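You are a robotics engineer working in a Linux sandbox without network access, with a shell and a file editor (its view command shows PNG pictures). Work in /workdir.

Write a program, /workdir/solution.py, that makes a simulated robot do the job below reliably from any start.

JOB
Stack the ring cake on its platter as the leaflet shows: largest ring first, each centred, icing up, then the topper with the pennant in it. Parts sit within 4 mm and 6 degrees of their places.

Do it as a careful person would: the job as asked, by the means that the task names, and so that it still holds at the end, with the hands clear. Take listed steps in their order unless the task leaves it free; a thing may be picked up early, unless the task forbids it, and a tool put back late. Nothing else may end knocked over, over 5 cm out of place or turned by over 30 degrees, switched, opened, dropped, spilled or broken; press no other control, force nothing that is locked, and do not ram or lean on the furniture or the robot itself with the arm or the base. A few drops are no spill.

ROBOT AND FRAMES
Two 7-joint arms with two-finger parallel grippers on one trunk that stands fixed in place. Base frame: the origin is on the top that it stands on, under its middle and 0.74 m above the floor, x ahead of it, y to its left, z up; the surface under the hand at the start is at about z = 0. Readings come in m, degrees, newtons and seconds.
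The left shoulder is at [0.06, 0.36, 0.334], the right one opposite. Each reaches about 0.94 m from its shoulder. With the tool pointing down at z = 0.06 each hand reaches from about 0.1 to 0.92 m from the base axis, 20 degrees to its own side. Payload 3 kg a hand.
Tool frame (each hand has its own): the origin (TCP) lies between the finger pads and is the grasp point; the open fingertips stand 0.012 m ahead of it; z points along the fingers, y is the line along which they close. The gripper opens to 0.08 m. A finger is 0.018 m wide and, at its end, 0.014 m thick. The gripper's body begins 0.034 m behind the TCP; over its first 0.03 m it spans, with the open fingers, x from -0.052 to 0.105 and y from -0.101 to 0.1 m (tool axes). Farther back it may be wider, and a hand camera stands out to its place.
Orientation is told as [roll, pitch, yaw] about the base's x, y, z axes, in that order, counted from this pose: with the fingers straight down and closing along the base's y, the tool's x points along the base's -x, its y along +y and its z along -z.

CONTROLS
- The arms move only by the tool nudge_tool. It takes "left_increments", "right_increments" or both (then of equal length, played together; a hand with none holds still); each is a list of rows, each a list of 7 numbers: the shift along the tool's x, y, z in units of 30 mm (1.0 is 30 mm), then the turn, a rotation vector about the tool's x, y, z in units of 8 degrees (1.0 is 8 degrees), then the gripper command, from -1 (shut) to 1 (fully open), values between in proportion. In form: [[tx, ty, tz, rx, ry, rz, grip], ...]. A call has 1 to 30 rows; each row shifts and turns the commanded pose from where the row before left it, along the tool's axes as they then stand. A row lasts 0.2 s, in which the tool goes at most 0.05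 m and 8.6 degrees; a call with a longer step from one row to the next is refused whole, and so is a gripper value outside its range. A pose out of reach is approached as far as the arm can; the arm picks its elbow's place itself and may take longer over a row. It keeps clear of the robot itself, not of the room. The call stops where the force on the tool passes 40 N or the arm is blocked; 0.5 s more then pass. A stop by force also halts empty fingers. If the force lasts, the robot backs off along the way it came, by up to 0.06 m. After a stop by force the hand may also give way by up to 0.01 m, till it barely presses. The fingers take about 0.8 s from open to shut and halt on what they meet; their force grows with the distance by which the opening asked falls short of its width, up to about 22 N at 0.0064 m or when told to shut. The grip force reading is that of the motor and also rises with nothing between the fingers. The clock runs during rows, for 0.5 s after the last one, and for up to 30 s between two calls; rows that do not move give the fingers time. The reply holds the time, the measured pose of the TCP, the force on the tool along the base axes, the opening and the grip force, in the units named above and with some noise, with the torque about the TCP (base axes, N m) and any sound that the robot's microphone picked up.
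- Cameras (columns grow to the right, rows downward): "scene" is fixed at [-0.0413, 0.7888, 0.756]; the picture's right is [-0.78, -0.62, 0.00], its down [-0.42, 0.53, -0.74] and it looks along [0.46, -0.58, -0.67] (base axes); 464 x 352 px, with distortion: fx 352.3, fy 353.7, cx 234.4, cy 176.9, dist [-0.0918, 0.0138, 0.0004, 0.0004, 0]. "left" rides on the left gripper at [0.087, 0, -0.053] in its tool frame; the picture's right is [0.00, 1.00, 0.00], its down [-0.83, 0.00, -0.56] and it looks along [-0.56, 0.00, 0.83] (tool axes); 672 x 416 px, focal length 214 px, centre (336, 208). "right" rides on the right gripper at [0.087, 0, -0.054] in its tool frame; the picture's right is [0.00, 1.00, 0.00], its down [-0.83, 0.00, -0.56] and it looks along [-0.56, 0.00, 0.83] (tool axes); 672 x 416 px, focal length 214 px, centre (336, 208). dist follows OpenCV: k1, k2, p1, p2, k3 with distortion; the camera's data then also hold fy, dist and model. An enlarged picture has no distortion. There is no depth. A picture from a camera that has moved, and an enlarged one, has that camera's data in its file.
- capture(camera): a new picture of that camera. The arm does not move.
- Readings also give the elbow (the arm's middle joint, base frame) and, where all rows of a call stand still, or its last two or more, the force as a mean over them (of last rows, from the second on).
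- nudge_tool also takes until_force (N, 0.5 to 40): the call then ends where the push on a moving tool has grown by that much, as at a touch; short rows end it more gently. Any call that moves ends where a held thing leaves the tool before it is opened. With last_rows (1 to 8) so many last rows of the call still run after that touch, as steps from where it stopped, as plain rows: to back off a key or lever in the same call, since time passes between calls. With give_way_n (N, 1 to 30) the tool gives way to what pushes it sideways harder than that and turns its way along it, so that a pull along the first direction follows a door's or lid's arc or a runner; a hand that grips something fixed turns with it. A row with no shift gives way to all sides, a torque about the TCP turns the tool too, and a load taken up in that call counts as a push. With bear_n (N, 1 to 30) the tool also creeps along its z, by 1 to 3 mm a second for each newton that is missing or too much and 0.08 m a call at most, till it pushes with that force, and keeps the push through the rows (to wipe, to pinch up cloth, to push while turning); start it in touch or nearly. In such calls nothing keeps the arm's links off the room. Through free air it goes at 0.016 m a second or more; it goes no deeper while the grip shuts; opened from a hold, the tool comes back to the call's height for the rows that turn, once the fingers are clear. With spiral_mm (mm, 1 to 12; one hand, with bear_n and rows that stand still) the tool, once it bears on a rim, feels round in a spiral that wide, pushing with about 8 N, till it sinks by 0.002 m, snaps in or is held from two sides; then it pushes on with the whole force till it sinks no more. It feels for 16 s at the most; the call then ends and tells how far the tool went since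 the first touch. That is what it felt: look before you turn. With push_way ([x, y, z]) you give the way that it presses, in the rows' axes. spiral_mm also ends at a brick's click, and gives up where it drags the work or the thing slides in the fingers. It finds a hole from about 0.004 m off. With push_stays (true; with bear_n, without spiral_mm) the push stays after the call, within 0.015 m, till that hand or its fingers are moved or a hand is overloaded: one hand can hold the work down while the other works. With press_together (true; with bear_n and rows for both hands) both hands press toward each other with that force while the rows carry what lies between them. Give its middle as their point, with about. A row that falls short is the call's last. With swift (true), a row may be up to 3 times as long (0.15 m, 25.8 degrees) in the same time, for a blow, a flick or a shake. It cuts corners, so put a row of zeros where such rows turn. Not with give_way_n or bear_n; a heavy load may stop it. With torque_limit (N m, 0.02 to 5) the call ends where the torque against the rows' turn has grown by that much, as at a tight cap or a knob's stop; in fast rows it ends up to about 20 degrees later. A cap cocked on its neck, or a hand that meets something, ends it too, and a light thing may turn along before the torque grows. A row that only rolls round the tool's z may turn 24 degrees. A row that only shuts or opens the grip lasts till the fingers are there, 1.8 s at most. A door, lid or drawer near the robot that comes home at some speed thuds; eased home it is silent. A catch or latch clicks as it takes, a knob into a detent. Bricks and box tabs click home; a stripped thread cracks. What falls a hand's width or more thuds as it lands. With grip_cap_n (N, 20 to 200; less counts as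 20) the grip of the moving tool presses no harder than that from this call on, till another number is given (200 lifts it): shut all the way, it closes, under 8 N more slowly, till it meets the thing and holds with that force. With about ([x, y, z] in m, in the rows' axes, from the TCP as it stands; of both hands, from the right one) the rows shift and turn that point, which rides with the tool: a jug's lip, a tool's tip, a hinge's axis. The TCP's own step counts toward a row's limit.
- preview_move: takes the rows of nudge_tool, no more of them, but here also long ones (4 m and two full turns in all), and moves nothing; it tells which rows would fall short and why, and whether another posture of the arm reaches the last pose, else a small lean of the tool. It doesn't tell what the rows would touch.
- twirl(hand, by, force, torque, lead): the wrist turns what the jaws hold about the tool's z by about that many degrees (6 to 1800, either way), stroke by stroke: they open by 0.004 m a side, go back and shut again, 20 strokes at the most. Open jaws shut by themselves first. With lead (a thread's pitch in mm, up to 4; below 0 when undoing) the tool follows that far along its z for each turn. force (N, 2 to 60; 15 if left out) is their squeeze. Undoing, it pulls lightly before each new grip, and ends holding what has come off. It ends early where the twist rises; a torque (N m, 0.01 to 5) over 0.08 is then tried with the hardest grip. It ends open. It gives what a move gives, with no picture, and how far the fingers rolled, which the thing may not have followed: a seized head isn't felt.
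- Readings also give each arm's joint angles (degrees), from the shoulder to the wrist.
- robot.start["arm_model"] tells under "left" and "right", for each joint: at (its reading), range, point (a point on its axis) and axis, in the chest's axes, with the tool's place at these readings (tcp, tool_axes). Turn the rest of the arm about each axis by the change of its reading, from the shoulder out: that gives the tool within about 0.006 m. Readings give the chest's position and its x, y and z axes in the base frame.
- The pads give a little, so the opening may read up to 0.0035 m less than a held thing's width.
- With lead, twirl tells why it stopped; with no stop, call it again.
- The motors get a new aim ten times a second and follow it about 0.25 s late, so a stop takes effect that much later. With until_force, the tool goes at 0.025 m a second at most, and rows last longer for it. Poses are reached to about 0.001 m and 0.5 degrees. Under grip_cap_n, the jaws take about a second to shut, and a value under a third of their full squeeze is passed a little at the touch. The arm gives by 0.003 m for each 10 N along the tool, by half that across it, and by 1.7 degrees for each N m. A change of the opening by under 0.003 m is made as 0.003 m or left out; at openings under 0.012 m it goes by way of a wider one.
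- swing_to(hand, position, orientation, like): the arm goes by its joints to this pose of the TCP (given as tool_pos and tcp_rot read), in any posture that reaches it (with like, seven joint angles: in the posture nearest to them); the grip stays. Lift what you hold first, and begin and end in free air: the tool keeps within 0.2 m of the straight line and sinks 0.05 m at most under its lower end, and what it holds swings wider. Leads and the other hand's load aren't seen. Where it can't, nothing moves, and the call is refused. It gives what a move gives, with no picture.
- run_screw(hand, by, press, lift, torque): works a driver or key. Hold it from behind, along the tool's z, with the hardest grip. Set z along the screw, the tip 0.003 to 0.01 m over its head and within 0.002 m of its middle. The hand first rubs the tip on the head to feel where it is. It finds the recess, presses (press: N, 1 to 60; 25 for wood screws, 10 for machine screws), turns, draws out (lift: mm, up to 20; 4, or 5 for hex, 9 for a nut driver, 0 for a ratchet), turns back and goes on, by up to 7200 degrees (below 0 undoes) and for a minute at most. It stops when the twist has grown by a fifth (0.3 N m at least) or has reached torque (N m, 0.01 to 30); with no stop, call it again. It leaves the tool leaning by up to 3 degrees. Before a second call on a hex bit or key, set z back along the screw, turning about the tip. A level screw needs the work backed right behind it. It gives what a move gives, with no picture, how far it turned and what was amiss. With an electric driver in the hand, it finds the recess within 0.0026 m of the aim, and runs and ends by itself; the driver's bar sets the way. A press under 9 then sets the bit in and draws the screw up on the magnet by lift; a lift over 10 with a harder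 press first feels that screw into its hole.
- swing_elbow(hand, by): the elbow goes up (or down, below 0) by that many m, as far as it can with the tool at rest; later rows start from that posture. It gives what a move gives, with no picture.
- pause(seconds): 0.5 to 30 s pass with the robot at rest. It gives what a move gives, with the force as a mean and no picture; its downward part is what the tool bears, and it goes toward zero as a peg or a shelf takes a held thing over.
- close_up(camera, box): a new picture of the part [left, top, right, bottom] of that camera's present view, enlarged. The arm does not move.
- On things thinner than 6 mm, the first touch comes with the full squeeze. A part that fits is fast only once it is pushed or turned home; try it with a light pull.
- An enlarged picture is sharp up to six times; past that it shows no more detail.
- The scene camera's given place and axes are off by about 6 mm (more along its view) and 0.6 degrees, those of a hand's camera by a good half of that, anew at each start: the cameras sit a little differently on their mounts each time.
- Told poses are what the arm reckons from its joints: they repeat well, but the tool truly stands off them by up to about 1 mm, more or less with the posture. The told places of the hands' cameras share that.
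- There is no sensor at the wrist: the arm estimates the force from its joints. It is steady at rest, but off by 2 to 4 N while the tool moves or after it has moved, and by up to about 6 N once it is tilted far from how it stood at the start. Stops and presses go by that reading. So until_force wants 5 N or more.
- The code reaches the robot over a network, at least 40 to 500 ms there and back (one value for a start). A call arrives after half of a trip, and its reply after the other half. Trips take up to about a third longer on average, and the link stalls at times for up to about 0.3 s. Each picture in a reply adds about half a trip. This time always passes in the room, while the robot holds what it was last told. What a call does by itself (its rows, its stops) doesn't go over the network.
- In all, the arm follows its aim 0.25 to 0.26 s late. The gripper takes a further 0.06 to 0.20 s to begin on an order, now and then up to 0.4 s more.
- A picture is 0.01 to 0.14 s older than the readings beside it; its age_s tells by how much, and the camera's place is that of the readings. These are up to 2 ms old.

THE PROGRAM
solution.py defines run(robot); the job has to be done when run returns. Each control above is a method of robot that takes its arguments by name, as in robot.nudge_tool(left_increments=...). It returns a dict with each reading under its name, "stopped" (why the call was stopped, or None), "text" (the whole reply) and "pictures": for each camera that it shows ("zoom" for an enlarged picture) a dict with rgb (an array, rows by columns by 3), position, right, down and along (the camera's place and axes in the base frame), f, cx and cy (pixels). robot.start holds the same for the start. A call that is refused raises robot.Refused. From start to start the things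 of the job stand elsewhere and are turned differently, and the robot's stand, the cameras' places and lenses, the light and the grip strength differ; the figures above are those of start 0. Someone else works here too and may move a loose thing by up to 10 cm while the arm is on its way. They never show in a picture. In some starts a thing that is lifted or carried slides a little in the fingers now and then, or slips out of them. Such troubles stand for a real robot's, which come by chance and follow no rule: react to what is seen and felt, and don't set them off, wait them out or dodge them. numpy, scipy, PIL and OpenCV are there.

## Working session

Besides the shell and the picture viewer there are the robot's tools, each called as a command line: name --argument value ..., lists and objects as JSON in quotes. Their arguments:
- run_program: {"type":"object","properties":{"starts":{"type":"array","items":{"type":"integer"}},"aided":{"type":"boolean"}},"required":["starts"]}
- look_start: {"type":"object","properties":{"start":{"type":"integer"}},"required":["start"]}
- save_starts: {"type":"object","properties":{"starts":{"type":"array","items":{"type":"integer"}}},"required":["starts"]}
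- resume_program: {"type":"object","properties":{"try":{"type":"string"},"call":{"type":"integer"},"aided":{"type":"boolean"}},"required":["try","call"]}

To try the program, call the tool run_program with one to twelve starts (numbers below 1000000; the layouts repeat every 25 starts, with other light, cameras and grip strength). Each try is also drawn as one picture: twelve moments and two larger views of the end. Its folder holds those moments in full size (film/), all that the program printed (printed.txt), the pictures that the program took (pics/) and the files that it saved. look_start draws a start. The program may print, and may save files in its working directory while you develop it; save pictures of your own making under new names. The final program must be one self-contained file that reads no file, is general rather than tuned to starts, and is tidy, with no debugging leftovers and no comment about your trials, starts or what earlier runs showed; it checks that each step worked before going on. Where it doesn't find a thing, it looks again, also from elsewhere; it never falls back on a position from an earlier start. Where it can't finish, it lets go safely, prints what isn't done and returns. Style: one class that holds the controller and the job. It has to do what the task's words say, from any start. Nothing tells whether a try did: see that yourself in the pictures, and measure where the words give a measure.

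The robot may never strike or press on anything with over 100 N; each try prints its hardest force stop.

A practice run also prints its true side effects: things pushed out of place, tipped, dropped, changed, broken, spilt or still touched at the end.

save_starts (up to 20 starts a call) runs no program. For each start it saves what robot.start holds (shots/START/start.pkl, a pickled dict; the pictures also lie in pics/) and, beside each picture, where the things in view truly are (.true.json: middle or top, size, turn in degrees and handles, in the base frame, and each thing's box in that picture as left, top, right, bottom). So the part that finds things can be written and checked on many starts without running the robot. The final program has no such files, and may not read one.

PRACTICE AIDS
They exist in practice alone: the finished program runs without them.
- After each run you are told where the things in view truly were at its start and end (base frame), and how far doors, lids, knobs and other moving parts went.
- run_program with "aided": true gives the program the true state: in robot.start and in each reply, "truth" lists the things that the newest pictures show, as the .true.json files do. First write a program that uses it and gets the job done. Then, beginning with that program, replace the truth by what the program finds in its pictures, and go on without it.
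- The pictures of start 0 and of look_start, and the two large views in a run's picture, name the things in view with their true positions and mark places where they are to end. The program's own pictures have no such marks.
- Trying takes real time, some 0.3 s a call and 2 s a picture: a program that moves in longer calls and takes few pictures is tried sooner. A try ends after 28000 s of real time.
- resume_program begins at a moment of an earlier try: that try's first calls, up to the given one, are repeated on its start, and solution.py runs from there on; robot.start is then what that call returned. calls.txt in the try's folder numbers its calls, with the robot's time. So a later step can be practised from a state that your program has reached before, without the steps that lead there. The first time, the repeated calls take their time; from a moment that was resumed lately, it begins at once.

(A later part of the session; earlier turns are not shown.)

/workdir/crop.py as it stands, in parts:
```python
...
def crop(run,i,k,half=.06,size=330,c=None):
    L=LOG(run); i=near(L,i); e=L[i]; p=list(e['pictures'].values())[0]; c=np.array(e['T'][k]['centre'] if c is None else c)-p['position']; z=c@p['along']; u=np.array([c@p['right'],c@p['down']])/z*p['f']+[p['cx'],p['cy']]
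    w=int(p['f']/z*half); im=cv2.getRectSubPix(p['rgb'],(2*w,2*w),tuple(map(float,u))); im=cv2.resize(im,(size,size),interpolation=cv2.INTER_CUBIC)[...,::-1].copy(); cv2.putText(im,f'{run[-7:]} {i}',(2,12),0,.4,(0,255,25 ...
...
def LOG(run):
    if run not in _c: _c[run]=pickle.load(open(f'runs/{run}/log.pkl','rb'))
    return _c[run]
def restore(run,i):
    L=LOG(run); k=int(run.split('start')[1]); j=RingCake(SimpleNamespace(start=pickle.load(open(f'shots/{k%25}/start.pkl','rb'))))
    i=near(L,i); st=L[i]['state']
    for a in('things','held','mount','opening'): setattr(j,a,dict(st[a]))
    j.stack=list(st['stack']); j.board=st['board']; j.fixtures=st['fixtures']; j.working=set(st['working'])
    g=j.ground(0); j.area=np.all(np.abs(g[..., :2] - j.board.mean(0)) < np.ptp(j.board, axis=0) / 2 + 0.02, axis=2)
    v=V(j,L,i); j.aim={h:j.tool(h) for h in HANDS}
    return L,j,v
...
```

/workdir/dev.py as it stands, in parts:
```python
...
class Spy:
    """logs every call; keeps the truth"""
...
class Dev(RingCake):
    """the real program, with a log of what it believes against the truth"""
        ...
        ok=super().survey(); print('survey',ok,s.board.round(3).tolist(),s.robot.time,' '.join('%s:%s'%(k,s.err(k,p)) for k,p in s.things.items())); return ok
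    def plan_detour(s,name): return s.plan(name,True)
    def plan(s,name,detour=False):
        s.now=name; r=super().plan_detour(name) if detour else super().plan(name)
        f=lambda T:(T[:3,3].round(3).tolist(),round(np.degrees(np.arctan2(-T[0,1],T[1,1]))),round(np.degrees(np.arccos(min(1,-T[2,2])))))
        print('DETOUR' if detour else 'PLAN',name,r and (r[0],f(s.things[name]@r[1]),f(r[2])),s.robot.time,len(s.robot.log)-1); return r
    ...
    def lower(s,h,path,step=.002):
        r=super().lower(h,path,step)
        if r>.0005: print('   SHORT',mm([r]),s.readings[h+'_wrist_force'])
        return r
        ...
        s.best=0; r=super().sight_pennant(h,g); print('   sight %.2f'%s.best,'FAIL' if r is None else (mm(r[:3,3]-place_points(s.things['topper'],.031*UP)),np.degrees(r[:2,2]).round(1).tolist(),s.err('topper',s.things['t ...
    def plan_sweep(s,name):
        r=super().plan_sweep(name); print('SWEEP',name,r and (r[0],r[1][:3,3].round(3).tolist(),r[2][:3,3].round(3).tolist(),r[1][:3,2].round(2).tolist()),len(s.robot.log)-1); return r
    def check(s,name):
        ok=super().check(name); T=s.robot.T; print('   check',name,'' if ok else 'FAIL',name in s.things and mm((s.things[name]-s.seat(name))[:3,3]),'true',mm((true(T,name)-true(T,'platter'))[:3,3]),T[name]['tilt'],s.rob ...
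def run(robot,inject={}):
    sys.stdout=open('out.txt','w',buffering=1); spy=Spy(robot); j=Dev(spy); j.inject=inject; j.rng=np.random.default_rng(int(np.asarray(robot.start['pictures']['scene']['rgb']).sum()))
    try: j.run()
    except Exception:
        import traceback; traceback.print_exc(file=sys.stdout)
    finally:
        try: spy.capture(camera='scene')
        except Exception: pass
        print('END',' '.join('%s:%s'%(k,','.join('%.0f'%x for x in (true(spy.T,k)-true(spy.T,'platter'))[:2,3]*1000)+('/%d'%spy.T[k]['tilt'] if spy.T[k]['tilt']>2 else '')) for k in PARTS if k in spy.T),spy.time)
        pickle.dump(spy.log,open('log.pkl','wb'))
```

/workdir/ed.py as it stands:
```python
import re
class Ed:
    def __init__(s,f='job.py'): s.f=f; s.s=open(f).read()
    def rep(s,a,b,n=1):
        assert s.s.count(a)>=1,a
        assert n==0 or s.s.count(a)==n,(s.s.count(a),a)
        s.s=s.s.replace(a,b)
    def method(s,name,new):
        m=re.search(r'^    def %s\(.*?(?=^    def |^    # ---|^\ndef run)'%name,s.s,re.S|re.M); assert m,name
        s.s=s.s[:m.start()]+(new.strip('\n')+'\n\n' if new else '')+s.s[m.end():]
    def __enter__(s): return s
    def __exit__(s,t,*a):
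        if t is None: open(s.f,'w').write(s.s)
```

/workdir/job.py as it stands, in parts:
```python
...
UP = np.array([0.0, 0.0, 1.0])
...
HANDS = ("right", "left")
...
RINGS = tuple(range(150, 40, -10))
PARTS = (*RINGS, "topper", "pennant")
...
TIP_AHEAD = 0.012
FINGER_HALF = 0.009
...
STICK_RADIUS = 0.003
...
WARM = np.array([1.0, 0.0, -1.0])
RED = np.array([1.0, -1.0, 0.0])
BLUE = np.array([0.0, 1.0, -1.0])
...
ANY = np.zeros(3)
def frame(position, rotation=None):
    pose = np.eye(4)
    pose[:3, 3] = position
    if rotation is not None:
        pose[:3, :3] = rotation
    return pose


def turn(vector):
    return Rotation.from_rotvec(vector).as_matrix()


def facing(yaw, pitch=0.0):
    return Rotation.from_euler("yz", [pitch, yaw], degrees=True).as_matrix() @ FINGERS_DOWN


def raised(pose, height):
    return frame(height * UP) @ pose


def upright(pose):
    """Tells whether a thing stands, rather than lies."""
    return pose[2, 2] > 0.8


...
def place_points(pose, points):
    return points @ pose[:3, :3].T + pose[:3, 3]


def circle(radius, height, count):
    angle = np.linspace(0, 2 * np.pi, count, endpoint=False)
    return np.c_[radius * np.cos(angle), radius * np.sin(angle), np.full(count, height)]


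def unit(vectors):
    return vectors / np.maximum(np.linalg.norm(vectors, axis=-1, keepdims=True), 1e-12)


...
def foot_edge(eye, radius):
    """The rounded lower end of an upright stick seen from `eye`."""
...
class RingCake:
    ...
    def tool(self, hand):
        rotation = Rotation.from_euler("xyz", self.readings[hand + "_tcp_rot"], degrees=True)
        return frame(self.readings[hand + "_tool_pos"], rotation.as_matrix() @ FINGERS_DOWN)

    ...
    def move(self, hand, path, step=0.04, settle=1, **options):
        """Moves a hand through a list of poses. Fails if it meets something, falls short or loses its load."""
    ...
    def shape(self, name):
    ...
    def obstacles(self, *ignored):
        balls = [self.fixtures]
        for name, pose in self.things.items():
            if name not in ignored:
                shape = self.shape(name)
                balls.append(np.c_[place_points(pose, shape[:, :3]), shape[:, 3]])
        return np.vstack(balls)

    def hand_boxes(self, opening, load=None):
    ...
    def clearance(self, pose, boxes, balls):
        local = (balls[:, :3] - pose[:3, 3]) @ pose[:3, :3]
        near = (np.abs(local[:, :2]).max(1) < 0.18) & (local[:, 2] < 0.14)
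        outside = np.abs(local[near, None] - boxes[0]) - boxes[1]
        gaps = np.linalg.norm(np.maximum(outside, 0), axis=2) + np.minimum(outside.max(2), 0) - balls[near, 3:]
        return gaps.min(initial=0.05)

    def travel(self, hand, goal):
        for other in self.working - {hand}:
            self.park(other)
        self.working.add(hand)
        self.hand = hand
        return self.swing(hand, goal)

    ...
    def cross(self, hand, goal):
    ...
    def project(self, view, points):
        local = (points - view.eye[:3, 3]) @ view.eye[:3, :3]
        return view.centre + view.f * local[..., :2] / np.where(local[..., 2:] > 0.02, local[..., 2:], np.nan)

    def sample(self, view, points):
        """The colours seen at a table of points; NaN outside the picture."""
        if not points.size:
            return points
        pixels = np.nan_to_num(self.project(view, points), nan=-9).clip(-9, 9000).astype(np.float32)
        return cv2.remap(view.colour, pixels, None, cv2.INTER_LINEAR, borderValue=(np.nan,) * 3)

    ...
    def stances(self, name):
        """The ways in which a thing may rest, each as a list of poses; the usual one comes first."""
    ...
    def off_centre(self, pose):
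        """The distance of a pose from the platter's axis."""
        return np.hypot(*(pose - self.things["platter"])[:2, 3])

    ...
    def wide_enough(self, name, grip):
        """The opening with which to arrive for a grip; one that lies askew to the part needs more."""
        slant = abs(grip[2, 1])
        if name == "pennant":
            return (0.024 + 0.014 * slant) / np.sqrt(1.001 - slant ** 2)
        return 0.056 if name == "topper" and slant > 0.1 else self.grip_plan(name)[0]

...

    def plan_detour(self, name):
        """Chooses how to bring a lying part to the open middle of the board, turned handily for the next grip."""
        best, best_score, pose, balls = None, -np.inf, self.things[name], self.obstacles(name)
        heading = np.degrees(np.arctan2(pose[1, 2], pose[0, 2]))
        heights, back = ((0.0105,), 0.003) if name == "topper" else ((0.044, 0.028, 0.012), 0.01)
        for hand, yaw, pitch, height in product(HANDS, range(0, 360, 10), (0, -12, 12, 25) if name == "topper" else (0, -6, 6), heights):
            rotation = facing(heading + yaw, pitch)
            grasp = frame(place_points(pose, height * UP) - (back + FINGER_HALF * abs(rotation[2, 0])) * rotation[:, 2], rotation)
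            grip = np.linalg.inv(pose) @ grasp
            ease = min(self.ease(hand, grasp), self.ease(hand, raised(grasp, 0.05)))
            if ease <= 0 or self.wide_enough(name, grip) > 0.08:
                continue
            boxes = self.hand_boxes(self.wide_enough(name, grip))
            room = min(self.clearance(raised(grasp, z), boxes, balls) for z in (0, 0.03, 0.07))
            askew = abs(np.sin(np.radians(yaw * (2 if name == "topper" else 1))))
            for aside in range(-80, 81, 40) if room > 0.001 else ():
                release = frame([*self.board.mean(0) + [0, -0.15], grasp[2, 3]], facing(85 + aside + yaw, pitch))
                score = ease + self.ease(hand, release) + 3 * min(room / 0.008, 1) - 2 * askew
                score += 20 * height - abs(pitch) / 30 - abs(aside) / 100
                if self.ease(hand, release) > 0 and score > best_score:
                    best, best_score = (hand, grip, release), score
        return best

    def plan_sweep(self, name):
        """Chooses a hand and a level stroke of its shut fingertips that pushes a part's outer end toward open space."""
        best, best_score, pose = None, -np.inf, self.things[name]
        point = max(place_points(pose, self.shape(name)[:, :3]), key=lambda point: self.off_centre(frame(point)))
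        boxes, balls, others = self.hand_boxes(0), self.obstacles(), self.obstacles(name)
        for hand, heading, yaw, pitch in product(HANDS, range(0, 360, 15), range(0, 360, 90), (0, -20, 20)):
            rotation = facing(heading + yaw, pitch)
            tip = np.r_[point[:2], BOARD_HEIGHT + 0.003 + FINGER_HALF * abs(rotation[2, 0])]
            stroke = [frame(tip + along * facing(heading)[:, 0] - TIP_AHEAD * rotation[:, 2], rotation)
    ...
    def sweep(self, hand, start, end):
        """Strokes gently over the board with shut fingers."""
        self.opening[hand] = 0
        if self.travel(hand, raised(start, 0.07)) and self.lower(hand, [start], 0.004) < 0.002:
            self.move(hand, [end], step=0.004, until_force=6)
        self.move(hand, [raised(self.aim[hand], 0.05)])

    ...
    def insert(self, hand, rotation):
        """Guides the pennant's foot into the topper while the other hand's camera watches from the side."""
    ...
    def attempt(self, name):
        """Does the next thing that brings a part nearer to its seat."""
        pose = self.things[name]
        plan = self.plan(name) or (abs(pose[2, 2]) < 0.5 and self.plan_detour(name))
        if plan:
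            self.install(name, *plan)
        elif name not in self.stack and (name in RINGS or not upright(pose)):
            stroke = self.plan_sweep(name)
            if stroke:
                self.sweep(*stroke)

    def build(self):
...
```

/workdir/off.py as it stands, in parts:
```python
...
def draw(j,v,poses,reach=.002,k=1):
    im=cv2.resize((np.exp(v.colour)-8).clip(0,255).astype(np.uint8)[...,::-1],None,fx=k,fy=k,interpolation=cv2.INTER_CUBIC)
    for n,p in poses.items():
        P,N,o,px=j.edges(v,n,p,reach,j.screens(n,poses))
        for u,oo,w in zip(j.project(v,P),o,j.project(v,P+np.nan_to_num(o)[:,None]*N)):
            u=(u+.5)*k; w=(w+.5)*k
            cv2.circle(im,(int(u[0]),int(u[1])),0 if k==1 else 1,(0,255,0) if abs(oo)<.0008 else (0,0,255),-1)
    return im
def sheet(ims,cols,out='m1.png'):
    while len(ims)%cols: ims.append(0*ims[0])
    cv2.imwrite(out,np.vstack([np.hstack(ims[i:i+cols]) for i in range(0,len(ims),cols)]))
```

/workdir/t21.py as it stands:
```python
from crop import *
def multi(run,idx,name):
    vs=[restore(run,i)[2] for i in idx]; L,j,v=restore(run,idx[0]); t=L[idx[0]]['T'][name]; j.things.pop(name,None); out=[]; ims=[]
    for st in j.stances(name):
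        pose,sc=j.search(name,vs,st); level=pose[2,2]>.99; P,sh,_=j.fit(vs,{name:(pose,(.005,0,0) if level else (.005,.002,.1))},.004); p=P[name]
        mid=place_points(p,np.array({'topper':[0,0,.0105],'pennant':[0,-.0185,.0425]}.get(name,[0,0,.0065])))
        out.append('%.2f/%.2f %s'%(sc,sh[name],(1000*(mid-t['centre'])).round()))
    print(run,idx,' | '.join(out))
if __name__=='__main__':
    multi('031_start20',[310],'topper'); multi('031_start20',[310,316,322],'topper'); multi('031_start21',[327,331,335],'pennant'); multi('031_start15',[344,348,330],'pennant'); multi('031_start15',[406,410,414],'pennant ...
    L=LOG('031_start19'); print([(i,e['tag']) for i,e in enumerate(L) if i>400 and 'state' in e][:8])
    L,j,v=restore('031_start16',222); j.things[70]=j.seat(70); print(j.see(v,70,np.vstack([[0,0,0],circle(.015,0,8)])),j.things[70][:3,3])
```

```bash
cd /workdir; cat > e.py <<'EOF'
from ed import Ed
with Ed() as e:
    e.method('plan_detour','''
    def plan_detour(self, name):
        """Chooses how to bring a fallen part to the open middle of the board, turned handily for the next grip.

        A topper that stands on its head is set down at a slant, so that it comes to lie.
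        """
        best, best_score, pose, balls = None, -np.inf, self.things[name], self.obstacles(name)
        heading, inverted = np.degrees(np.arctan2(pose[1, 2], pose[0, 2])), pose[2, 2] < -0.8
        if name == "topper":
            heights, back, pitches = (0.0105,), 0.003, (0, -12) if inverted else (0, -12, 12, 25)
        else:
            heights, back, pitches = (0.044, 0.028, 0.012), 0.01, (0, -6, 6)
        for hand, yaw, pitch, height in product(HANDS, range(0, 360, 10), pitches, heights):
            rotation = facing(heading + yaw, pitch)
            point = place_points(pose, height * UP) - (back + FINGER_HALF * abs(rotation[2, 0])) * rotation[:, 2]
            grasp = frame(point, rotation)
            grip = np.linalg.inv(pose) @ grasp
            ease = min(self.ease(hand, grasp), self.ease(hand, raised(grasp, 0.05)))
            if ease <= 0 or self.wide_enough(name, grip) > 0.08:
                continue
            boxes = self.hand_boxes(self.wide_enough(name, grip))
            room = min(self.clearance(raised(grasp, z), boxes, balls) for z in (0, 0.03, 0.07))
            askew = 0 if inverted else abs(np.sin(np.radians(yaw * (2 if name == "topper" else 1))))
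            for aside in range(-80, 81, 40) if room > 0.001 else ():
                release = frame([*self.board.mean(0) + [0, -0.15], point[2]], facing(85 + aside + yaw, 44 if inverted else pitch))
                score = ease + self.ease(hand, release) + 3 * min(room / 0.008, 1) - 2 * askew
                score += 20 * height - abs(pitch) / 30 - abs(aside) / 100
                if self.ease(hand, release) > 0 and score > best_score:
                    best, best_score = (hand, grip, release), score
        return best
''')
    e.rep('''        plan = self.plan(name) or (abs(pose[2, 2]) < 0.5 and self.plan_detour(name))
''','''        plan = self.plan(name) or (not upright(pose) and name not in RINGS and self.plan_detour(name))
''')
with Ed('dev.py') as e:
    e.rep("    def check(s,name):\n","    skip=()\n    def attempt(s,name):\n        if name not in s.skip: super().attempt(name)\n    def check(s,name):\n        if name in s.skip: s.skip.remove(name); return True\n")
    e.rep('''def run(robot,inject={}):
    sys.stdout=open('out.txt','w',buffering=1); spy=Spy(robot); j=Dev(spy); j.inject=inject; j.rng=np.random.default_rng(int(np.asarray(robot.start['pictures']['scene']['rgb']).sum()))
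''','''def resumed(spy,cases):
    import os,crop; here=os.getcwd(); os.chdir('/workdir')
    for run,i,name in cases:
        if abs(crop.LOG(run)[i]['last']['time']-spy.start['time'])<.3: break
    else: print('NO CASE',spy.start['time'])
    L,j0,v=crop.restore(run,i); os.chdir(here); j=Dev.__new__(Dev); j.__dict__.update(j0.__dict__); j.robot=spy; spy.T={**L[i]['T'],**spy.T}
    j.readings={**L[i]['last'],**spy.start}; spy.last=j.readings; j.aim={h:j.tool(h) for h in HANDS}; j.hand=v.hand; j.skip=list(PARTS[:PARTS.index(name)])
    j.home=dict(next(e for e in L if 'state' in e and e['tag'].startswith('pick'))['state']['things']); j.survey=lambda:(j.check(name),True)[1]; return j
def run(robot,inject={},cases=None):
    sys.stdout=open('out.txt','w',buffering=1); spy=Spy(robot); j=resumed(spy,cases) if cases else Dev(spy); j.inject=inject; j.rng=np.random.default_rng(1 if cases else int(np.asarray(robot.start['pictures']['scene']['rgb']).sum()))
''')
EOF
python e.py; cat > solution.py <<'EOF'
import sys; sys.path.insert(0,'/workdir')
import dev
def run(robot): dev.run(robot,{},[('031_start21',327,'pennant'),('031_start20',310,'topper'),('031_start19',403,'pennant'),('031_start15',406,'pennant'),('031_start16',222,70)])
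EOF
for a in 21:327 20:310 19:403 15:406 16:222; do grep "^${a#*:} " runs/031_start${a%:*}/calls.txt; done; python - <<'EOF'
from crop import *
for run,i in (('031_start21',327),('031_start20',310),('031_start19',403),('031_start15',406),('031_start16',222)): print(LOG(run)[i]['last']['time'],end=' ')
EOF
```

```text
327 477.5 s capture
310 504.4 s capture
403 739.2 s capture
406 658.8 s capture
222 392.8 s capture
477.5 504.1 738.8 658.6 392.4 
```

```bash
cd /workdir; sed -i "s/spy.start\['time'\])<.3/spy.start['time'])<2/" dev.py
```

```text
(no output)
```

resume_program --try "031_start21" --call 327 --aided true

```text
start 21: the program ran to its end; ended at 1079 s after 225 calls; force stops 0; side effects: none; picture: runs/033_start21/film.png
truly, at the start (base frame, m): almond cake ring middle [0.44, -0.205, 0.012], turned -90.0 degrees; almond cake ring middle [0.445, -0.025, 0.012], turned -90.0 degrees; almond cake ring middle [0.45, 0.495, 0.012], turned -90.0 degrees; almond cake ring middle [0.285, 0.055, 0.012], turned -90.0 degrees; almond cake ring middle [0.31, 0.435, 0.012], turned -90.0 degrees; almond cake ring middle [0.295, -0.09, 0.012], turned -90.0 degrees; almond cake ring middle [0.29, -0.225, 0.012], turned -90.0 degrees; almond cake ring middle [0.47, 0.12, 0.012], turned -90.0 degrees; almond cake ring middle [0.465, 0.36, 0.012], turned -90.0 degrees; almond cake ring middle [0.33, 0.548, 0.012], turned -90.0 degrees; almond cake ring middle [0.44, -0.205, 0.012], turned -90.0 degrees; striped cake topper middle [0.485, 0.275, 0.029], turned -90.0 degrees; cake pennant middle [0.485, 0.19, 0.046], turned -90.0 degrees; ring cake leaflet middle [0.63, 0.145, 0.133], turned -90.0 degrees; cake platter middle [0.3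, 0.25, 0.015], turned -90.0 degrees; yellow t-shirt middle [0.356, -0.375, 0.045], its own corners (two of the hem, then the upper outer ends) [[0.354, -0.438, 0.007], [0.351, -0.386, 0.006], [0.452, -0.319, 0.006], [0.273, -0.424, 0.006]], the middle of its top edge [0.38, -0.322, 0.021], 16% lying open
truly, at the end (base frame, m): almond cake ring middle [0.301, 0.249, 0.032], turned 20.0 degrees; almond cake ring middle [0.301, 0.251, 0.045], turned -65.0 degrees; almond cake ring middle [0.299, 0.25, 0.058], turned -130.0 degrees; almond cake ring middle [0.3, 0.251, 0.071], turned -85.0 degrees; almond cake ring middle [0.3, 0.249, 0.084], turned -130.0 degrees; almond cake ring middle [0.299, 0.251, 0.097], turned -75.0 degrees; almond cake ring middle [0.3, 0.25, 0.11], turned 90.0 degrees; almond cake ring middle [0.301, 0.252, 0.123], turned -75.0 degrees; almond cake ring middle [0.301, 0.249, 0.136], turned -90.0 degrees; almond cake ring middle [0.301, 0.25, 0.149], turned -135.0 degrees; almond cake ring middle [0.301, 0.251, 0.162], turned -61.0 degrees; cake pennant middle [0.388, 0.178, 0.007], turned -44.0 degrees
```

resume_program --try "031_start20" --call 310 --aided true

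```text
start 20: the program ran to its end; ended at 745 s after 135 calls; force stops 0; side effects: none; picture: runs/034_start20/film.png
truly, at the start (base frame, m): almond cake ring middle [0.44, -0.205, 0.012], turned -90.0 degrees; almond cake ring middle [0.445, -0.025, 0.012], turned -90.0 degrees; almond cake ring middle [0.45, 0.495, 0.012], turned -90.0 degrees; almond cake ring middle [0.285, 0.055, 0.012], turned -90.0 degrees; almond cake ring middle [0.31, 0.435, 0.012], turned -90.0 degrees; almond cake ring middle [0.295, -0.09, 0.012], turned -90.0 degrees; almond cake ring middle [0.29, -0.225, 0.012], turned -90.0 degrees; almond cake ring middle [0.47, 0.12, 0.012], turned -90.0 degrees; almond cake ring middle [0.465, 0.36, 0.012], turned -90.0 degrees; almond cake ring middle [0.33, 0.548, 0.012], turned -90.0 degrees; almond cake ring middle [0.44, -0.205, 0.012], turned -90.0 degrees; striped cake topper middle [0.485, 0.275, 0.029], turned -90.0 degrees; cake pennant middle [0.485, 0.19, 0.046], turned -90.0 degrees; ring cake leaflet middle [0.63, 0.145, 0.133], turned -90.0 degrees; pastry board middle [0.36, 0.145, 0.013], turned -90.0 degrees; cake platter middle [0.3, 0.25, 0.015], turned -90.0 degrees
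truly, at the end (base frame, m): almond cake ring middle [0.301, 0.249, 0.032], turned 10.0 degrees; almond cake ring middle [0.301, 0.25, 0.045], turned -65.0 degrees; almond cake ring middle [0.3, 0.249, 0.058], turned -130.0 degrees; almond cake ring middle [0.3, 0.251, 0.071], turned -85.0 degrees; almond cake ring middle [0.3, 0.249, 0.084], turned -130.0 degrees; almond cake ring middle [0.3, 0.25, 0.097], turned -73.0 degrees; almond cake ring middle [0.299, 0.25, 0.11], turned -60.0 degrees; almond cake ring middle [0.3, 0.25, 0.123], turned -75.0 degrees; almond cake ring middle [0.301, 0.249, 0.136], turned -90.0 degrees; almond cake ring middle [0.301, 0.249, 0.149], turned -135.0 degrees; almond cake ring middle [0.299, 0.251, 0.162], turned -61.0 degrees; striped cake topper middle [0.299, 0.25, 0.178], turned 13.0 degrees; cake pennant middle [0.298, 0.23, 0.215], turned -90.0 degrees
```

```bash
cd /workdir; cut -c1-175 runs/033_start21/out.txt | head -60; echo; cut -c1-150 runs/034_start20/out.txt | grep -v "^   see\|sight" | head -30
```

```text
   SPOT pennant True 0.76 FALLEN mid [0.373, 0.186, 0.009] tilt 89 head -121 | [0.374, 0.185, 0.018] tilt 90 yaw -31.0 4
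   SPOT pennant True 0.66 FALLEN mid [0.37, 0.181, 0.016] tilt 87 head -120 | [0.374, 0.185, 0.018] tilt 90 yaw -31.0 12
   check pennant FAIL 74.0,-24.5,-159.8 true 74.0,-46.5,-23.0 90 491.5
PLAN pennant None 491.5 12
DETOUR pennant None 491.5 12
SWEEP pennant ('right', [0.323, 0.13, 0.022], [0.419, 0.156, 0.022], [-0.09, 0.33, -0.94]) 12
   SPOT pennant True 0.75 FALLEN mid [0.372, 0.185, 0.009] tilt 89 head -120 | [0.374, 0.185, 0.018] tilt 90 yaw -31.0 26
   SPOT pennant True 0.64 FALLEN mid [0.363, 0.185, 0.01] tilt 88 head -121 | [0.374, 0.185, 0.018] tilt 90 yaw -31.0 34
   check pennant FAIL 68.2,-20.7,-164.5 true 74.0,-46.5,-23.0 90 550.1
PLAN pennant None 550.1 34
DETOUR pennant None 550.1 34
SWEEP pennant None 34
   SPOT pennant True 0.74 FALLEN mid [0.373, 0.186, 0.009] tilt 89 head -121 | [0.374, 0.185, 0.018] tilt 90 yaw -31.0 38
   SPOT pennant True 0.61 FALLEN mid [0.372, 0.185, 0.015] tilt 84 head -120 | [0.374, 0.185, 0.018] tilt 90 yaw -31.0 46
   check pennant FAIL 76.0,-21.0,-162.3 true 74.0,-46.5,-23.0 90 577.9
PLAN pennant None 577.9 46
DETOUR pennant None 577.9 46
SWEEP pennant ('right', [0.326, 0.134, 0.022], [0.422, 0.16, 0.022], [-0.09, 0.33, -0.94]) 46
   MOVED pennant [0.374, 0.185, 0.018] [0.388, 0.178, 0.007] tilt 89 nudge_tool 611.4 L [0.1903, 0.7102, 0.354] R [0.3963, 0.1541, 0.0208]
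   ! 611.4 nudge_tool stopped in row 20 (right hand): the force on the tool changed by as much as was asked; the commanded pose now  None 
   SPOT pennant True 0.91 FALLEN mid [0.371, 0.177, 0.046] tilt 0 head 0 | [0.388, 0.178, 0.007] tilt 89 yaw -44.0 60
   SPOT pennant True 0.78 FALLEN mid [0.388, 0.178, 0.009] tilt 90 head -134 | [0.388, 0.178, 0.007] tilt 89 yaw -44.0 68
   check pennant FAIL 102.6,-30.2,-164.4 true 88.0,-53.5,-25.0 89 637.1
PLAN pennant None 637.1 68
DETOUR pennant None 637.1 68
SWEEP pennant ('right', [0.333, 0.128, 0.022], [0.429, 0.154, 0.022], [-0.09, 0.33, -0.94]) 68
   SPOT pennant True 0.82 FALLEN mid [0.376, 0.178, 0.046] tilt 0 head 0 | [0.388, 0.178, 0.007] tilt 89 yaw -44.0 82
   SPOT pennant True 0.78 FALLEN mid [0.387, 0.178, 0.009] tilt 90 head -134 | [0.388, 0.178, 0.007] tilt 89 yaw -44.0 90
   check pennant FAIL 102.2,-30.2,-164.1 true 88.0,-53.5,-25.0 89 696.2
PLAN pennant None 696.2 90
DETOUR pennant None 696.2 90
SWEEP pennant ('right', [0.332, 0.128, 0.022], [0.429, 0.154, 0.022], [-0.09, 0.33, -0.94]) 90
   SPOT pennant True 0.82 FALLEN mid [0.375, 0.177, 0.046] tilt 0 head 0 | [0.388, 0.178, 0.007] tilt 89 yaw -44.0 104
   SPOT pennant True 0.76 FALLEN mid [0.387, 0.178, 0.009] tilt 89 head -134 | [0.388, 0.178, 0.007] tilt 89 yaw -44.0 112
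   check pennant FAIL 102.3,-30.5,-164.2 true 88.0,-53.5,-25.0 89 755.3
PLAN pennant None 755.3 112
DETOUR pennant None 755.3 112
SWEEP pennant ('right', [0.332, 0.128, 0.022], [0.429, 0.154, 0.022], [-0.09, 0.33, -0.94]) 112
   SPOT pennant True 0.82 FALLEN mid [0.375, 0.177, 0.046] tilt 0 head 0 | [0.388, 0.178, 0.007] tilt 89 yaw -44.0 126
   SPOT pennant True 0.75 FALLEN mid [0.388, 0.178, 0.009] tilt 90 head -133 | [0.388, 0.178, 0.007] tilt 89 yaw -44.0 134
   check pennant FAIL 102.4,-30.3,-163.9 true 88.0,-53.5,-25.0 89 818.8
PLAN pennant None 818.8 134
DETOUR pennant None 818.8 134
SWEEP pennant ('right', [0.333, 0.128, 0.022], [0.429, 0.154, 0.022], [-0.09, 0.33, -0.94]) 134
   SPOT pennant True 0.82 FALLEN mid [0.375, 0.177, 0.046] tilt 0 head 0 | [0.388, 0.178, 0.007] tilt 89 yaw -44.0 148
   SPOT pennant True 0.80 FALLEN mid [0.388, 0.178, 0.008] tilt 90 head -133 | [0.388, 0.178, 0.007] tilt 89 yaw -44.0 156
   check pennant FAIL 102.4,-30.2,-165.1 true 88.0,-53.5,-25.0 89 880.7
PLAN pennant None 880.7 156
DETOUR pennant None 880.7 156
SWEEP pennant ('right', [0.333, 0.128, 0.022], [0.429, 0.154, 0.022], [-0.09, 0.33, -0.94]) 156
   SPOT pennant True 0.82 FALLEN mid [0.375, 0.177, 0.046] tilt 0 head 0 | [0.388, 0.178, 0.007] tilt 89 yaw -44.0 170
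   SPOT pennant True 0.78 FALLEN mid [0.388, 0.178, 0.009] tilt 90 head -133 | [0.388, 0.178, 0.007] tilt 89 yaw -44.0 178
   check pennant FAIL 102.4,-30.0,-164.7 true 88.0,-53.5,-25.0 89 943.8
PLAN pennant None 943.8 178
DETOUR pennant None 943.8 178
SWEEP pennant ('right', [0.333, 0.128, 0.022], [0.43, 0.154, 0.022], [-0.09, 0.33, -0.94]) 178
   SPOT pennant True 0.82 FALLEN mid [0.375, 0.178, 0.046] tilt 0 head 0 | [0.388, 0.178, 0.007] tilt 89 yaw -44.0 192
   SPOT pennant True 0.78 FALLEN mid [0.387, 0.178, 0.009] tilt 90 head -134 | [0.388, 0.178, 0.007] tilt 89 yaw -44.0 200
   check pennant FAIL 102.4,-30.3,-163.8 true 88.0,-53.5,-25.0 89 1003.9
PLAN pennant None 1003.9 200

   SPOT topper True 0.94 FALLEN mid [0.421, 0.268, 0.027] tilt 175 head 14 | [0.423, 0.267, 0.026] tilt 180 yaw -82.0 8
   SPOT topper True 0.85 FALLEN mid [0.422, 0.268, 0.024] tilt 177 head 141 | [0.423, 0.267, 0.026] tilt 180 yaw -82.0 16
   check topper FAIL 123.5,17.4,-133.4 true 123.0,17.0,-10.0 180 523.7
PLAN topper None 523.7 16
DETOUR topper ('right', ([0.422, 0.268, 0.027], 161, 0), ([0.36, -0.006, 0.027], 105, 44)) 523.7 16
   grip 0.017 0.032 32.0 z 0.0278 
   held topper 0.77 d -0.8,0.3,-0.0 err FALLEN mid [0.424, 0.267, 0.054] tilt 175 head 153 | [0.423, 0.267, 0.055] tilt 180 yaw -82.0 tilt 175.2/180 0
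   ! 557.2 nudge_tool stopped in row 16 (right hand): the force on the tool changed by as much as was asked; the commanded pose now  None 
   SHORT 1.9 [-1.1, 1.1, 0.9]
   SPOT topper True 0.95 FALLEN mid [0.354, 0.001, 0.019] tilt 104 head -71 | [0.354, 0.001, 0.02] tilt 99 yaw -158.0 37
   SPOT topper True 0.87 FALLEN mid [0.355, -0.0, 0.02] tilt 101 head -71 | [0.354, 0.001, 0.02] tilt 99 yaw -158.0 45
   check topper FAIL 51.9,-240.4,-146.4 true 54.0,-249.0,-14.0 99 576.8
PLAN topper None 576.8 45
DETOUR topper ('left', ([0.355, -0.0, 0.023], -161, 0), ([0.36, -0.006, 0.023], -5, 0)) 576.8 45
   grip 0.017 0.0419 31.9 z 0.0222 
   held topper 0.58 d 0.0,0.0,0.0 err FALLEN mid [0.357, -0.009, 0.05] tilt 100 head -71 | [0.353, 0.002, 0.05] tilt 100 yaw -158.0 tilt 100.1/100 0.0
   SPOT topper True 0.97 FALLEN mid [0.361, -0.008, 0.019] tilt 103 head 86 | [0.36, -0.008, 0.02] tilt 99 yaw -2.0 68
   SPOT topper True 0.88 FALLEN mid [0.361, -0.008, 0.02] tilt 100 head 86 | [0.36, -0.008, 0.02] tilt 99 yaw -2.0 76
   check topper FAIL 60.7,-268.8,-146.3 true 60.0,-258.0,-14.0 99 639.0
PLAN topper ('right', ([0.362, 0.003, 0.024], 86, 25), ([0.302, 0.245, 0.19], 120, 75)) 639.0 76
   grip 0.017 0.0225 31.4 z 0.0249 
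   held topper 0.56 d 0.0,0.0,0.0 err FALLEN mid [0.36, -0.009, 0.05] tilt 99 head 86 | [0.36, -0.008, 0.05] tilt 99 yaw -2.0 tilt 98.6/99 0.0225 31.4
   held topper 0.49 d 0.0,0.0,0.0 err 0.2,-0.5,-1.9 tilt 0.1/1 0.0225 31.2
   REFUSED swing_to {'hand': 'right', 'position': [0.25444240675983065, 0.2050003535527972, 0.32], 'orientation': [0.0, 20.000000000000004, -135.0], '
   ! 675.8 nudge_tool None None ['right hand out of reach, approached as far as the arm can: row 17 (row 17: the arm would meet the other arm; short b
   check topper  -1.0,0.9,0.0 true -1.0,1.0,142.0 0 687.5
PLAN pennant ('right', ([0.485, 0.207, 0.075], 90, 2), ([0.298, 0.251, 0.244], 90, 0)) 687.5 102
   grip 0.0 0.0059 32.3 z 0.075 
   check pennant  0.2,0.4,-0.1 true -2.0,-1.5,147.0 3 731.2
The cake is stacked, with topper and pennant.
```

```bash
cd /workdir; cat > e.py <<'EOF'
from ed import Ed
with Ed() as e:
    e.method('plan_sweep','''
    def plan_drag(self, name):
        """Chooses a hand, its pose with shut fingertips on a part, and the shift that draws the part into the open."""
        best, best_score, pose = None, -np.inf, self.things[name]
        boxes, balls = self.hand_boxes(0), self.obstacles(name)
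        flag = np.array([[0, -out, 0.064] for out in (0.02, 0.027, 0.034)])
        spots = place_points(pose, flag if name == "pennant" else self.shape(name)[::3, :3])
        for spot, hand, yaw, pitch in product(spots, HANDS, range(0, 360, 20), (0, -10, -20)):
            rotation = facing(yaw, pitch)
            start = frame(spot - TIP_AHEAD * rotation[:, 2], rotation)
            room = min(self.clearance(raised(start, z), boxes, balls) for z in (0, 0.03, 0.07))
            if room < 0.002 or self.ease(hand, start) <= 0:
                continue
            loaded = self.hand_boxes(0, (name, np.linalg.inv(start) @ pose))
            for shift in circle(0.08, 0, 12):
                freed = min(self.clearance(frame(part * shift) @ start, loaded, balls) for part in (0.2, 0.6, 1))
                ease = self.ease(hand, frame(shift) @ start)
                score = ease + min(room / 0.005, 1) + min(freed / 0.005, 2) + pitch / 20
                score -= 15 * np.linalg.norm((spot + shift)[:2] - self.board.mean(0)) + 60 * np.linalg.norm(spot - spots[0])
                if ease > 0 and freed > 0 and score > best_score:
                    best, best_score = (hand, start, shift), score
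        return best
''')
    e.method('sweep','''
    def drag(self, hand, start, shift):
        """Presses lightly on a part with shut fingers and draws it over the board."""
        self.opening[hand] = 0
        if self.travel(hand, raised(start, 0.07)) and self.lower(hand, [raised(start, -0.008)], 0.004) < 0.03:
            self.move(hand, [frame(shift) @ self.aim[hand]], step=0.004, bear_n=6)
            self.aim[hand] = self.tool(hand)
        self.move(hand, [raised(self.aim[hand], 0.05)])
''')
    e.rep('''            stroke = self.plan_sweep(name)
            if stroke:
                self.sweep(*stroke)
''','''            plan = self.plan_drag(name)
            if plan:
                self.drag(*plan)
''')
with Ed('dev.py') as e:
    e.rep("plan_sweep","plan_drag",2); e.rep("r[2][:3,3].round(3).tolist(),r[1]","r[2].round(3).tolist(),r[1]")
EOF
python e.py;  python - <<'EOF'
from crop import *
import time
for run,idx,name in (('031_start21',[327,331,335],'pennant'),('033_start21',[4,8,12],'pennant'),('033_start21',[26,30,34],'pennant'),('033_start21',[60,64,68],'pennant'),('031_start15',[406,410,414],'pennant')):
    vs=[restore(run,i)[2] for i in idx]; L,j,v=restore(run,idx[0]); j.spot(name,vs)
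    t=time.time(); r=j.plan_drag(name); print(r and (r[0],r[1][:3,3].round(3),r[2].round(3),r[1][:3,2].round(2),np.linalg.inv(j.things[name])[1]@r[1]@[0,0,.012,1]),time.time()-t)
EOF
```

```text
('right', array([0.369, 0.167, 0.026]), array([ 0.04 , -0.069,  0.   ]), array([-0.13,  0.11, -0.98]), np.float64(-0.026999999999999975)) 1.7420873641967773
None 2.5959672927856445
None 1.3372998237609863
('right', array([0.374, 0.16 , 0.021]), array([-0.  , -0.08,  0.  ]), array([-0.03,  0.17, -0.98]), np.float64(-0.02000000000000001)) 3.016402244567871
('right', array([0.352, 0.093, 0.023]), array([ 0.069, -0.04 ,  0.   ]), array([ 0.,  0., -1.]), np.float64(-0.020000000000000025)) 3.1200077533721924
```

```bash
cd /workdir; python - <<'EOF'
from crop import *
ims=[]
for run,idx,name in (('033_start21',[4,8,12],'pennant'),('033_start21',[26,30,34],'pennant')):
    vs=[restore(run,i)[2] for i in idx]; L,j,v=restore(run,idx[0]); j.spot(name,vs); p=j.things[name]
    print(place_points(p,np.array([[0,0,0],[0,0,.082],[0,-.041,.064]])).round(3).tolist(),[round(j.off_centre(frame(q)),3) for q in place_points(p,np.array([[0,0,0],[0,0,.04],[0,0,.082],[0,-.034,.064]]))])
    for v in vs:
        k=4; im=draw(j,v,{name:p},.002,k)
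        for q in j.project(v,place_points(p,np.array([[0,-.003,.053],[0,-.0415,.064],[0,-.003,.076]]))): cv2.circle(im,tuple(((q+.5)*k).astype(int).tolist()),3,(255,255,0),1)
        u=(j.project(v,place_points(p,np.array([0,-.012,.045])))+.5)*k; ims.append(cv2.getRectSubPix(im,(380,380),tuple(map(float,u))))
sheet(ims,3)
EOF
```

```text
[[0.375, 0.227, 0.013], [0.334, 0.157, 0.018], [0.378, 0.152, 0.017]] [np.float64(0.078), np.float64(0.079), np.float64(0.099), np.float64(0.119)]
[[0.369, 0.231, 0.009], [0.327, 0.161, 0.011], [0.371, 0.155, 0.011]] [np.float64(0.072), np.float64(0.072), np.float64(0.093), np.float64(0.112)]
```

View /workdir/m1.png

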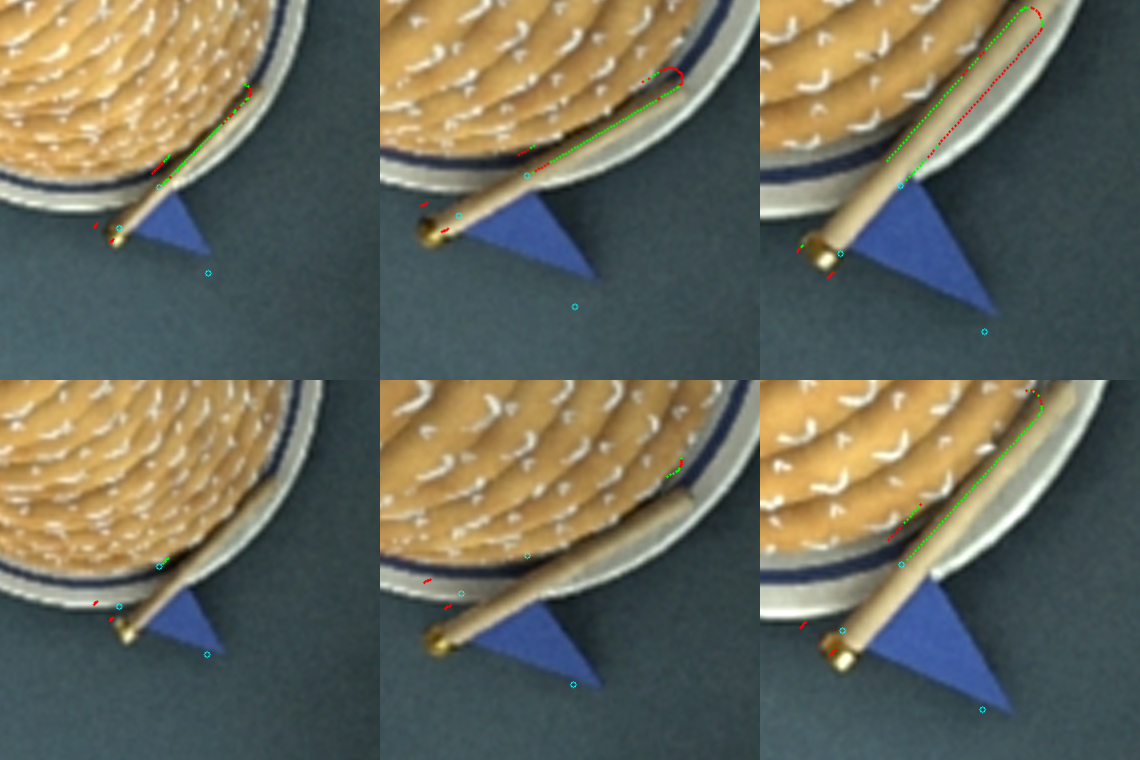

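```bash
cd /workdir; python - <<'EOF'
from crop import *
from scipy.optimize import minimize
for run,idx in (('031_start15',[406,410,414]),('031_start22',[359,373,383]),('031_start15',[330,344,348])):
    vs=[restore(run,i)[2] for i in idx]; L,j,v=restore(run,idx[0]); j.spot('pennant',vs,j.stances('pennant')[1:2]); p=j.things['pennant']
    def cost(q):
        q=q/1000; P=p@frame([0,0,0],turn(q[4]*20*UP)); c=0
        for z in q[:2]:
            a,b=np.array([0,-.003,z]),np.array([0,-q[3],q[2]]); n=unit(np.cross(b-a,[1,0,0])); n*=np.sign(n[2])*np.sign(z-q[2]); pts=a+np.linspace(.15,.9,20)[:,None]*(b-a)
            for v in vs: c+=np.nansum((j.sample(v,place_points(P,pts-.0007*n)[None])-j.sample(v,place_points(P,pts+.0007*n)[None]))@WARM)
        return c/120
    r=minimize(cost,[53,76,64,41,0.],method='Powell'); print(r.x.round(1),r.fun, 'flag dir z',(-p[:3,1]).round(2))
    print([j.sample(v,place_points(p,np.array([[[0,-.015,.064],[0,-.03,.04]]]))).round(2)@np.array([WARM,RED,BLUE]).T for v in vs[1:2]])
EOF
```

```text
[50.6 79.2 62.9 41.4 -1.8] -0.17133634090423583 flag dir z [ 0.59 -0.81 -0.  ]
[array([[[-0.71999979, -0.23999977, -0.48000002],
        [-0.1500001 , -0.14000034, -0.00999975]]])]
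[52.3 79.1 65.2 39.4  1. ] -0.15057796438535054 flag dir z [ 0.81 -0.59 -0.  ]
[array([[[-0.78999996, -0.31999993, -0.47000003],
        [-0.21000004, -0.21000004,  0.        ]]])]
[50.4 76.9 64.7 39.5 -4.5] -0.16449241638183593 flag dir z [ 0.67 -0.74 -0.  ]
[array([[[-0.62000036, -0.20000029, -0.42000008],
        [-0.05999994, -0.0999999 ,  0.03999996]]])]
```

```bash
cd /workdir; python - <<'EOF'
from crop import *
for run,idx in (('031_start15',[406,410,414]),('031_start22',[359,373,383]),('031_start15',[330,344,348])):
    vs=[restore(run,i)[2] for i in idx]; L,j,v=restore(run,idx[0]); j.spot('pennant',vs,j.stances('pennant')[1:2]); p=j.things['pennant']
    y,z=np.meshgrid(np.arange(.006,.05,.00025),np.arange(.04,.09,.00025),indexing='ij'); G=np.stack([0*y,-y,z],-1)
    for v in vs:
        m=j.sample(v,place_points(p,G))@BLUE; m=m<np.nanmedian(m)-.23; rows=[i for i in range(8,110) if m[i].any()]
        if len(rows)<50: continue
        lo=np.polyfit(y[rows,0],[z[i][m[i]].min() for i in rows],1); hi=np.polyfit(y[rows,0],[z[i][m[i]].max() for i in rows],1); yt=(hi[1]-lo[1])/(lo[0]-hi[0])
        print(run,(1000*np.array([np.polyval(lo,.003),np.polyval(hi,.003),yt,np.polyval(lo,yt)])).round(1))
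EOF
```

```text
031_start15 [51.5 78.1 42.1 63.1]
031_start15 [51.1 78.1 43.  61.8]
031_start15 [51.5 78.4 43.7 63.2]
031_start22 [51.8 78.4 39.7 65.3]
031_start22 [53.4 77.8 39.4 65.6]
031_start22 [51.5 76.5 40.  65. ]
031_start15 [52.9 77.2 38.1 65.7]
031_start15 [52.1 75.9 38.2 65. ]
031_start15 [50.5 75.2 40.  62.6]
```

```bash
cd /workdir; cat > e.py <<'EOF'
from ed import Ed
with Ed() as e:
    e.rep('''def ring_edges(eye, size):''','''def flag_edges(eye):
    """The two free sides of the pennant's flag seen from `eye`."""
    roots = np.repeat([[0, -0.003, 0.052], [0, -0.003, 0.0775]], 30, axis=0)
    points = roots + np.tile(np.linspace(0.1, 0.85, 30), 2)[:, None] * (FLAG_TIP - roots)
    normals = unit(np.cross(points - eye, FLAG_TIP - roots))
    return points, normals * np.sign(normals[:, 2:] * (roots - FLAG_TIP)[:, 2:])


def ring_edges(eye, size):''')
    e.rep("KNOB = np.array([0.0, 0.0, 0.082])\n","KNOB = np.array([0.0, 0.0, 0.082])\nFLAG_TIP = np.array([0.0, -0.041, 0.0645])\n")
    e.rep('''                parts.append((*foot_edge(eye, STICK_RADIUS), ANY))
''','''                parts.append((*foot_edge(eye, STICK_RADIUS), ANY))
            if bare and not grips:
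                parts.append((*flag_edges(eye), -BLUE))
''')
    e.rep('''            strength *= (inside @ WARM > 0.3) & (inside @ RED < 0.6)
''','''            strength *= ((inside @ WARM > 0.3) & (inside @ RED < 0.6)) | (contrast @ BLUE < 0)[:, None]
''')
    e.rep("[level, level, upright, tilt, tilt, 0] for _, (level, upright, tilt) in","[level, level, height, tilt, tilt, tilt] for _, (level, height, tilt) in")
    e.rep("its spread (level, upright, tilt)","its spread (level, height, tilt)")
EOF
python e.py; cat > t22.py <<'EOF'
from t21 import *
for a in (('031_start21',[327,331,335]),('033_start21',[4,8,12]),('033_start21',[26,30,34]),('033_start21',[38,42,46]),('033_start21',[60,64,68]),('031_start15',[406,410,414]),('031_start22',[359,373,383]),('031_start19',[403]),('033_start21',[4]),('033_start21',[60])): multi(*a,'pennant')
EOF
python t22.py
```

```text
031_start21 [327, 331, 335] 0.78/0.33 [-10.  -8.  28.] | 0.77/0.68 [-2.  2. -1.] | 0.76/0.67 [-2.  2.  3.]
033_start21 [4, 8, 12] 0.80/0.44 [-10. -11.  28.] | 0.79/0.68 [-2.  0. -5.] | 0.81/0.67 [-2.  1.  1.]
033_start21 [26, 30, 34] 0.82/0.26 [ 8. 13. 28.] | 0.79/0.69 [-4.  2. -4.] | 0.81/0.70 [-2.  1.  1.]
033_start21 [38, 42, 46] 0.82/0.35 [ -9. -11.  28.] | 0.80/0.67 [-2.  0. -5.] | 0.81/0.70 [-1.  1.  1.]
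033_start21 [60, 64, 68] 0.77/0.53 [-14.   1.  40.] | 0.92/0.85 [0. 1. 1.] | 0.88/0.81 [-0. -0.  2.]
031_start15 [406, 410, 414] 0.79/0.40 [-10.  -1.  40.] | 0.94/0.96 [-1.  0.  1.] | 0.88/0.94 [-2. -1.  2.]
031_start22 [359, 373, 383] 0.85/0.75 [15. 26. 40.] | 0.93/0.98 [-0. -0. -0.] | 0.91/0.90 [-1.  1.  5.]
031_start19 [403] 0.71/0.77 [-14.  -9.  26.] | 0.83/0.70 [ -1.  -3. -14.] | 0.83/0.67 [-0.  0. -0.]
033_start21 [4] 0.80/0.45 [-12.  -9.  28.] | 0.78/0.81 [-2. -0. -8.] | 0.77/0.78 [-2.  2.  3.]
033_start21 [60] 0.77/0.91 [-17.  -1.  40.] | 0.87/0.75 [-1.  0. -1.] | 0.85/0.63 [-2.  5. 15.]
```

```bash
cd /workdir; sed -i 's/(.005,.002,.1)/(.005,.006,.25)/' t21.py; python t22.py | cut -d'|' -f2,3
```

```text
 0.77/0.75 [-2.  1.  1.] | 0.76/0.65 [-2.  1.  5.]
 0.79/0.72 [-2.  0. -5.] | 0.81/0.69 [-2.  1.  0.]
 0.79/0.74 [-5.  2. -3.] | 0.81/0.69 [-2.  1.  0.]
 0.80/0.68 [-2. -0. -6.] | 0.81/0.70 [-1.  1.  1.]
 0.92/0.85 [0. 1. 1.] | 0.88/0.86 [0. 1. 1.]
 0.94/0.96 [-1.  0.  1.] | 0.88/0.95 [-1.  0.  1.]
 0.93/0.99 [-0. -0. -1.] | 0.91/0.98 [-0. -0. -1.]
 0.83/0.70 [ -1.  -3. -13.] | 0.83/0.65 [-0. -0.  1.]
 0.78/0.81 [-2. -0. -8.] | 0.77/0.79 [-2.  1.  2.]
 0.87/0.76 [-1.  0. -2.] | 0.85/0.74 [-1.  2. 10.]
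```

```bash
cd /workdir; cat > e.py <<'EOF'
from ed import Ed
with Ed() as e:
    e.rep("(0.005, 0.002, 0.1) if rank","(0.005, 0.004, 0.2) if rank")
    e.rep("0.07 * rank","0.08 * (rank > 0)")
    e.rep("if ease > 0 and freed > 0 and score","if ease > 0 and freed > -0.004 and score")
EOF
python e.py; python - <<'EOF'
from crop import *
import time
for run,idx,name in (('031_start21',[327,331,335],'pennant'),('033_start21',[4,8,12],'pennant'),('033_start21',[26,30,34],'pennant'),('033_start21',[38,42,46],'pennant'),('034_start20',[37,41,45],'topper'),('034_start20',[68,72,76],'topper')):
    vs=[restore(run,i)[2] for i in idx]; L,j,v=restore(run,idx[0]); j.spot(name,vs); p=j.things[name]
    if name=='topper': print((1000*(place_points(p,.0105*UP)-L[idx[0]]['T'][name]['centre'])).round(1),np.degrees(np.arccos(p[2,2]))); continue
    r=j.plan_drag(name); print(r and (r[0],r[1][:3,3].round(3),r[2].round(3),r[1][:3,2].round(2),np.linalg.inv(j.things[name])[1]@r[1]@[0,0,.012,1]))
EOF
```

```text
('right', array([0.365, 0.165, 0.03 ]), array([ 0.069, -0.04 ,  0.   ]), array([-0.13,  0.11, -0.98]), np.float64(-0.020000000000000014))
('right', array([0.365, 0.164, 0.027]), array([ 0.069, -0.04 ,  0.   ]), array([-0.13,  0.11, -0.98]), np.float64(-0.020000000000000025))
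None
('right', array([0.365, 0.165, 0.03 ]), array([ 0.069, -0.04 ,  0.   ]), array([-0.13,  0.11, -0.98]), np.float64(-0.02000000000000001))
[ 0.7 -1.1 -0.3] 100.86769786048151
[ 0.9 -0.4 -0.1] 100.1980284014604
```

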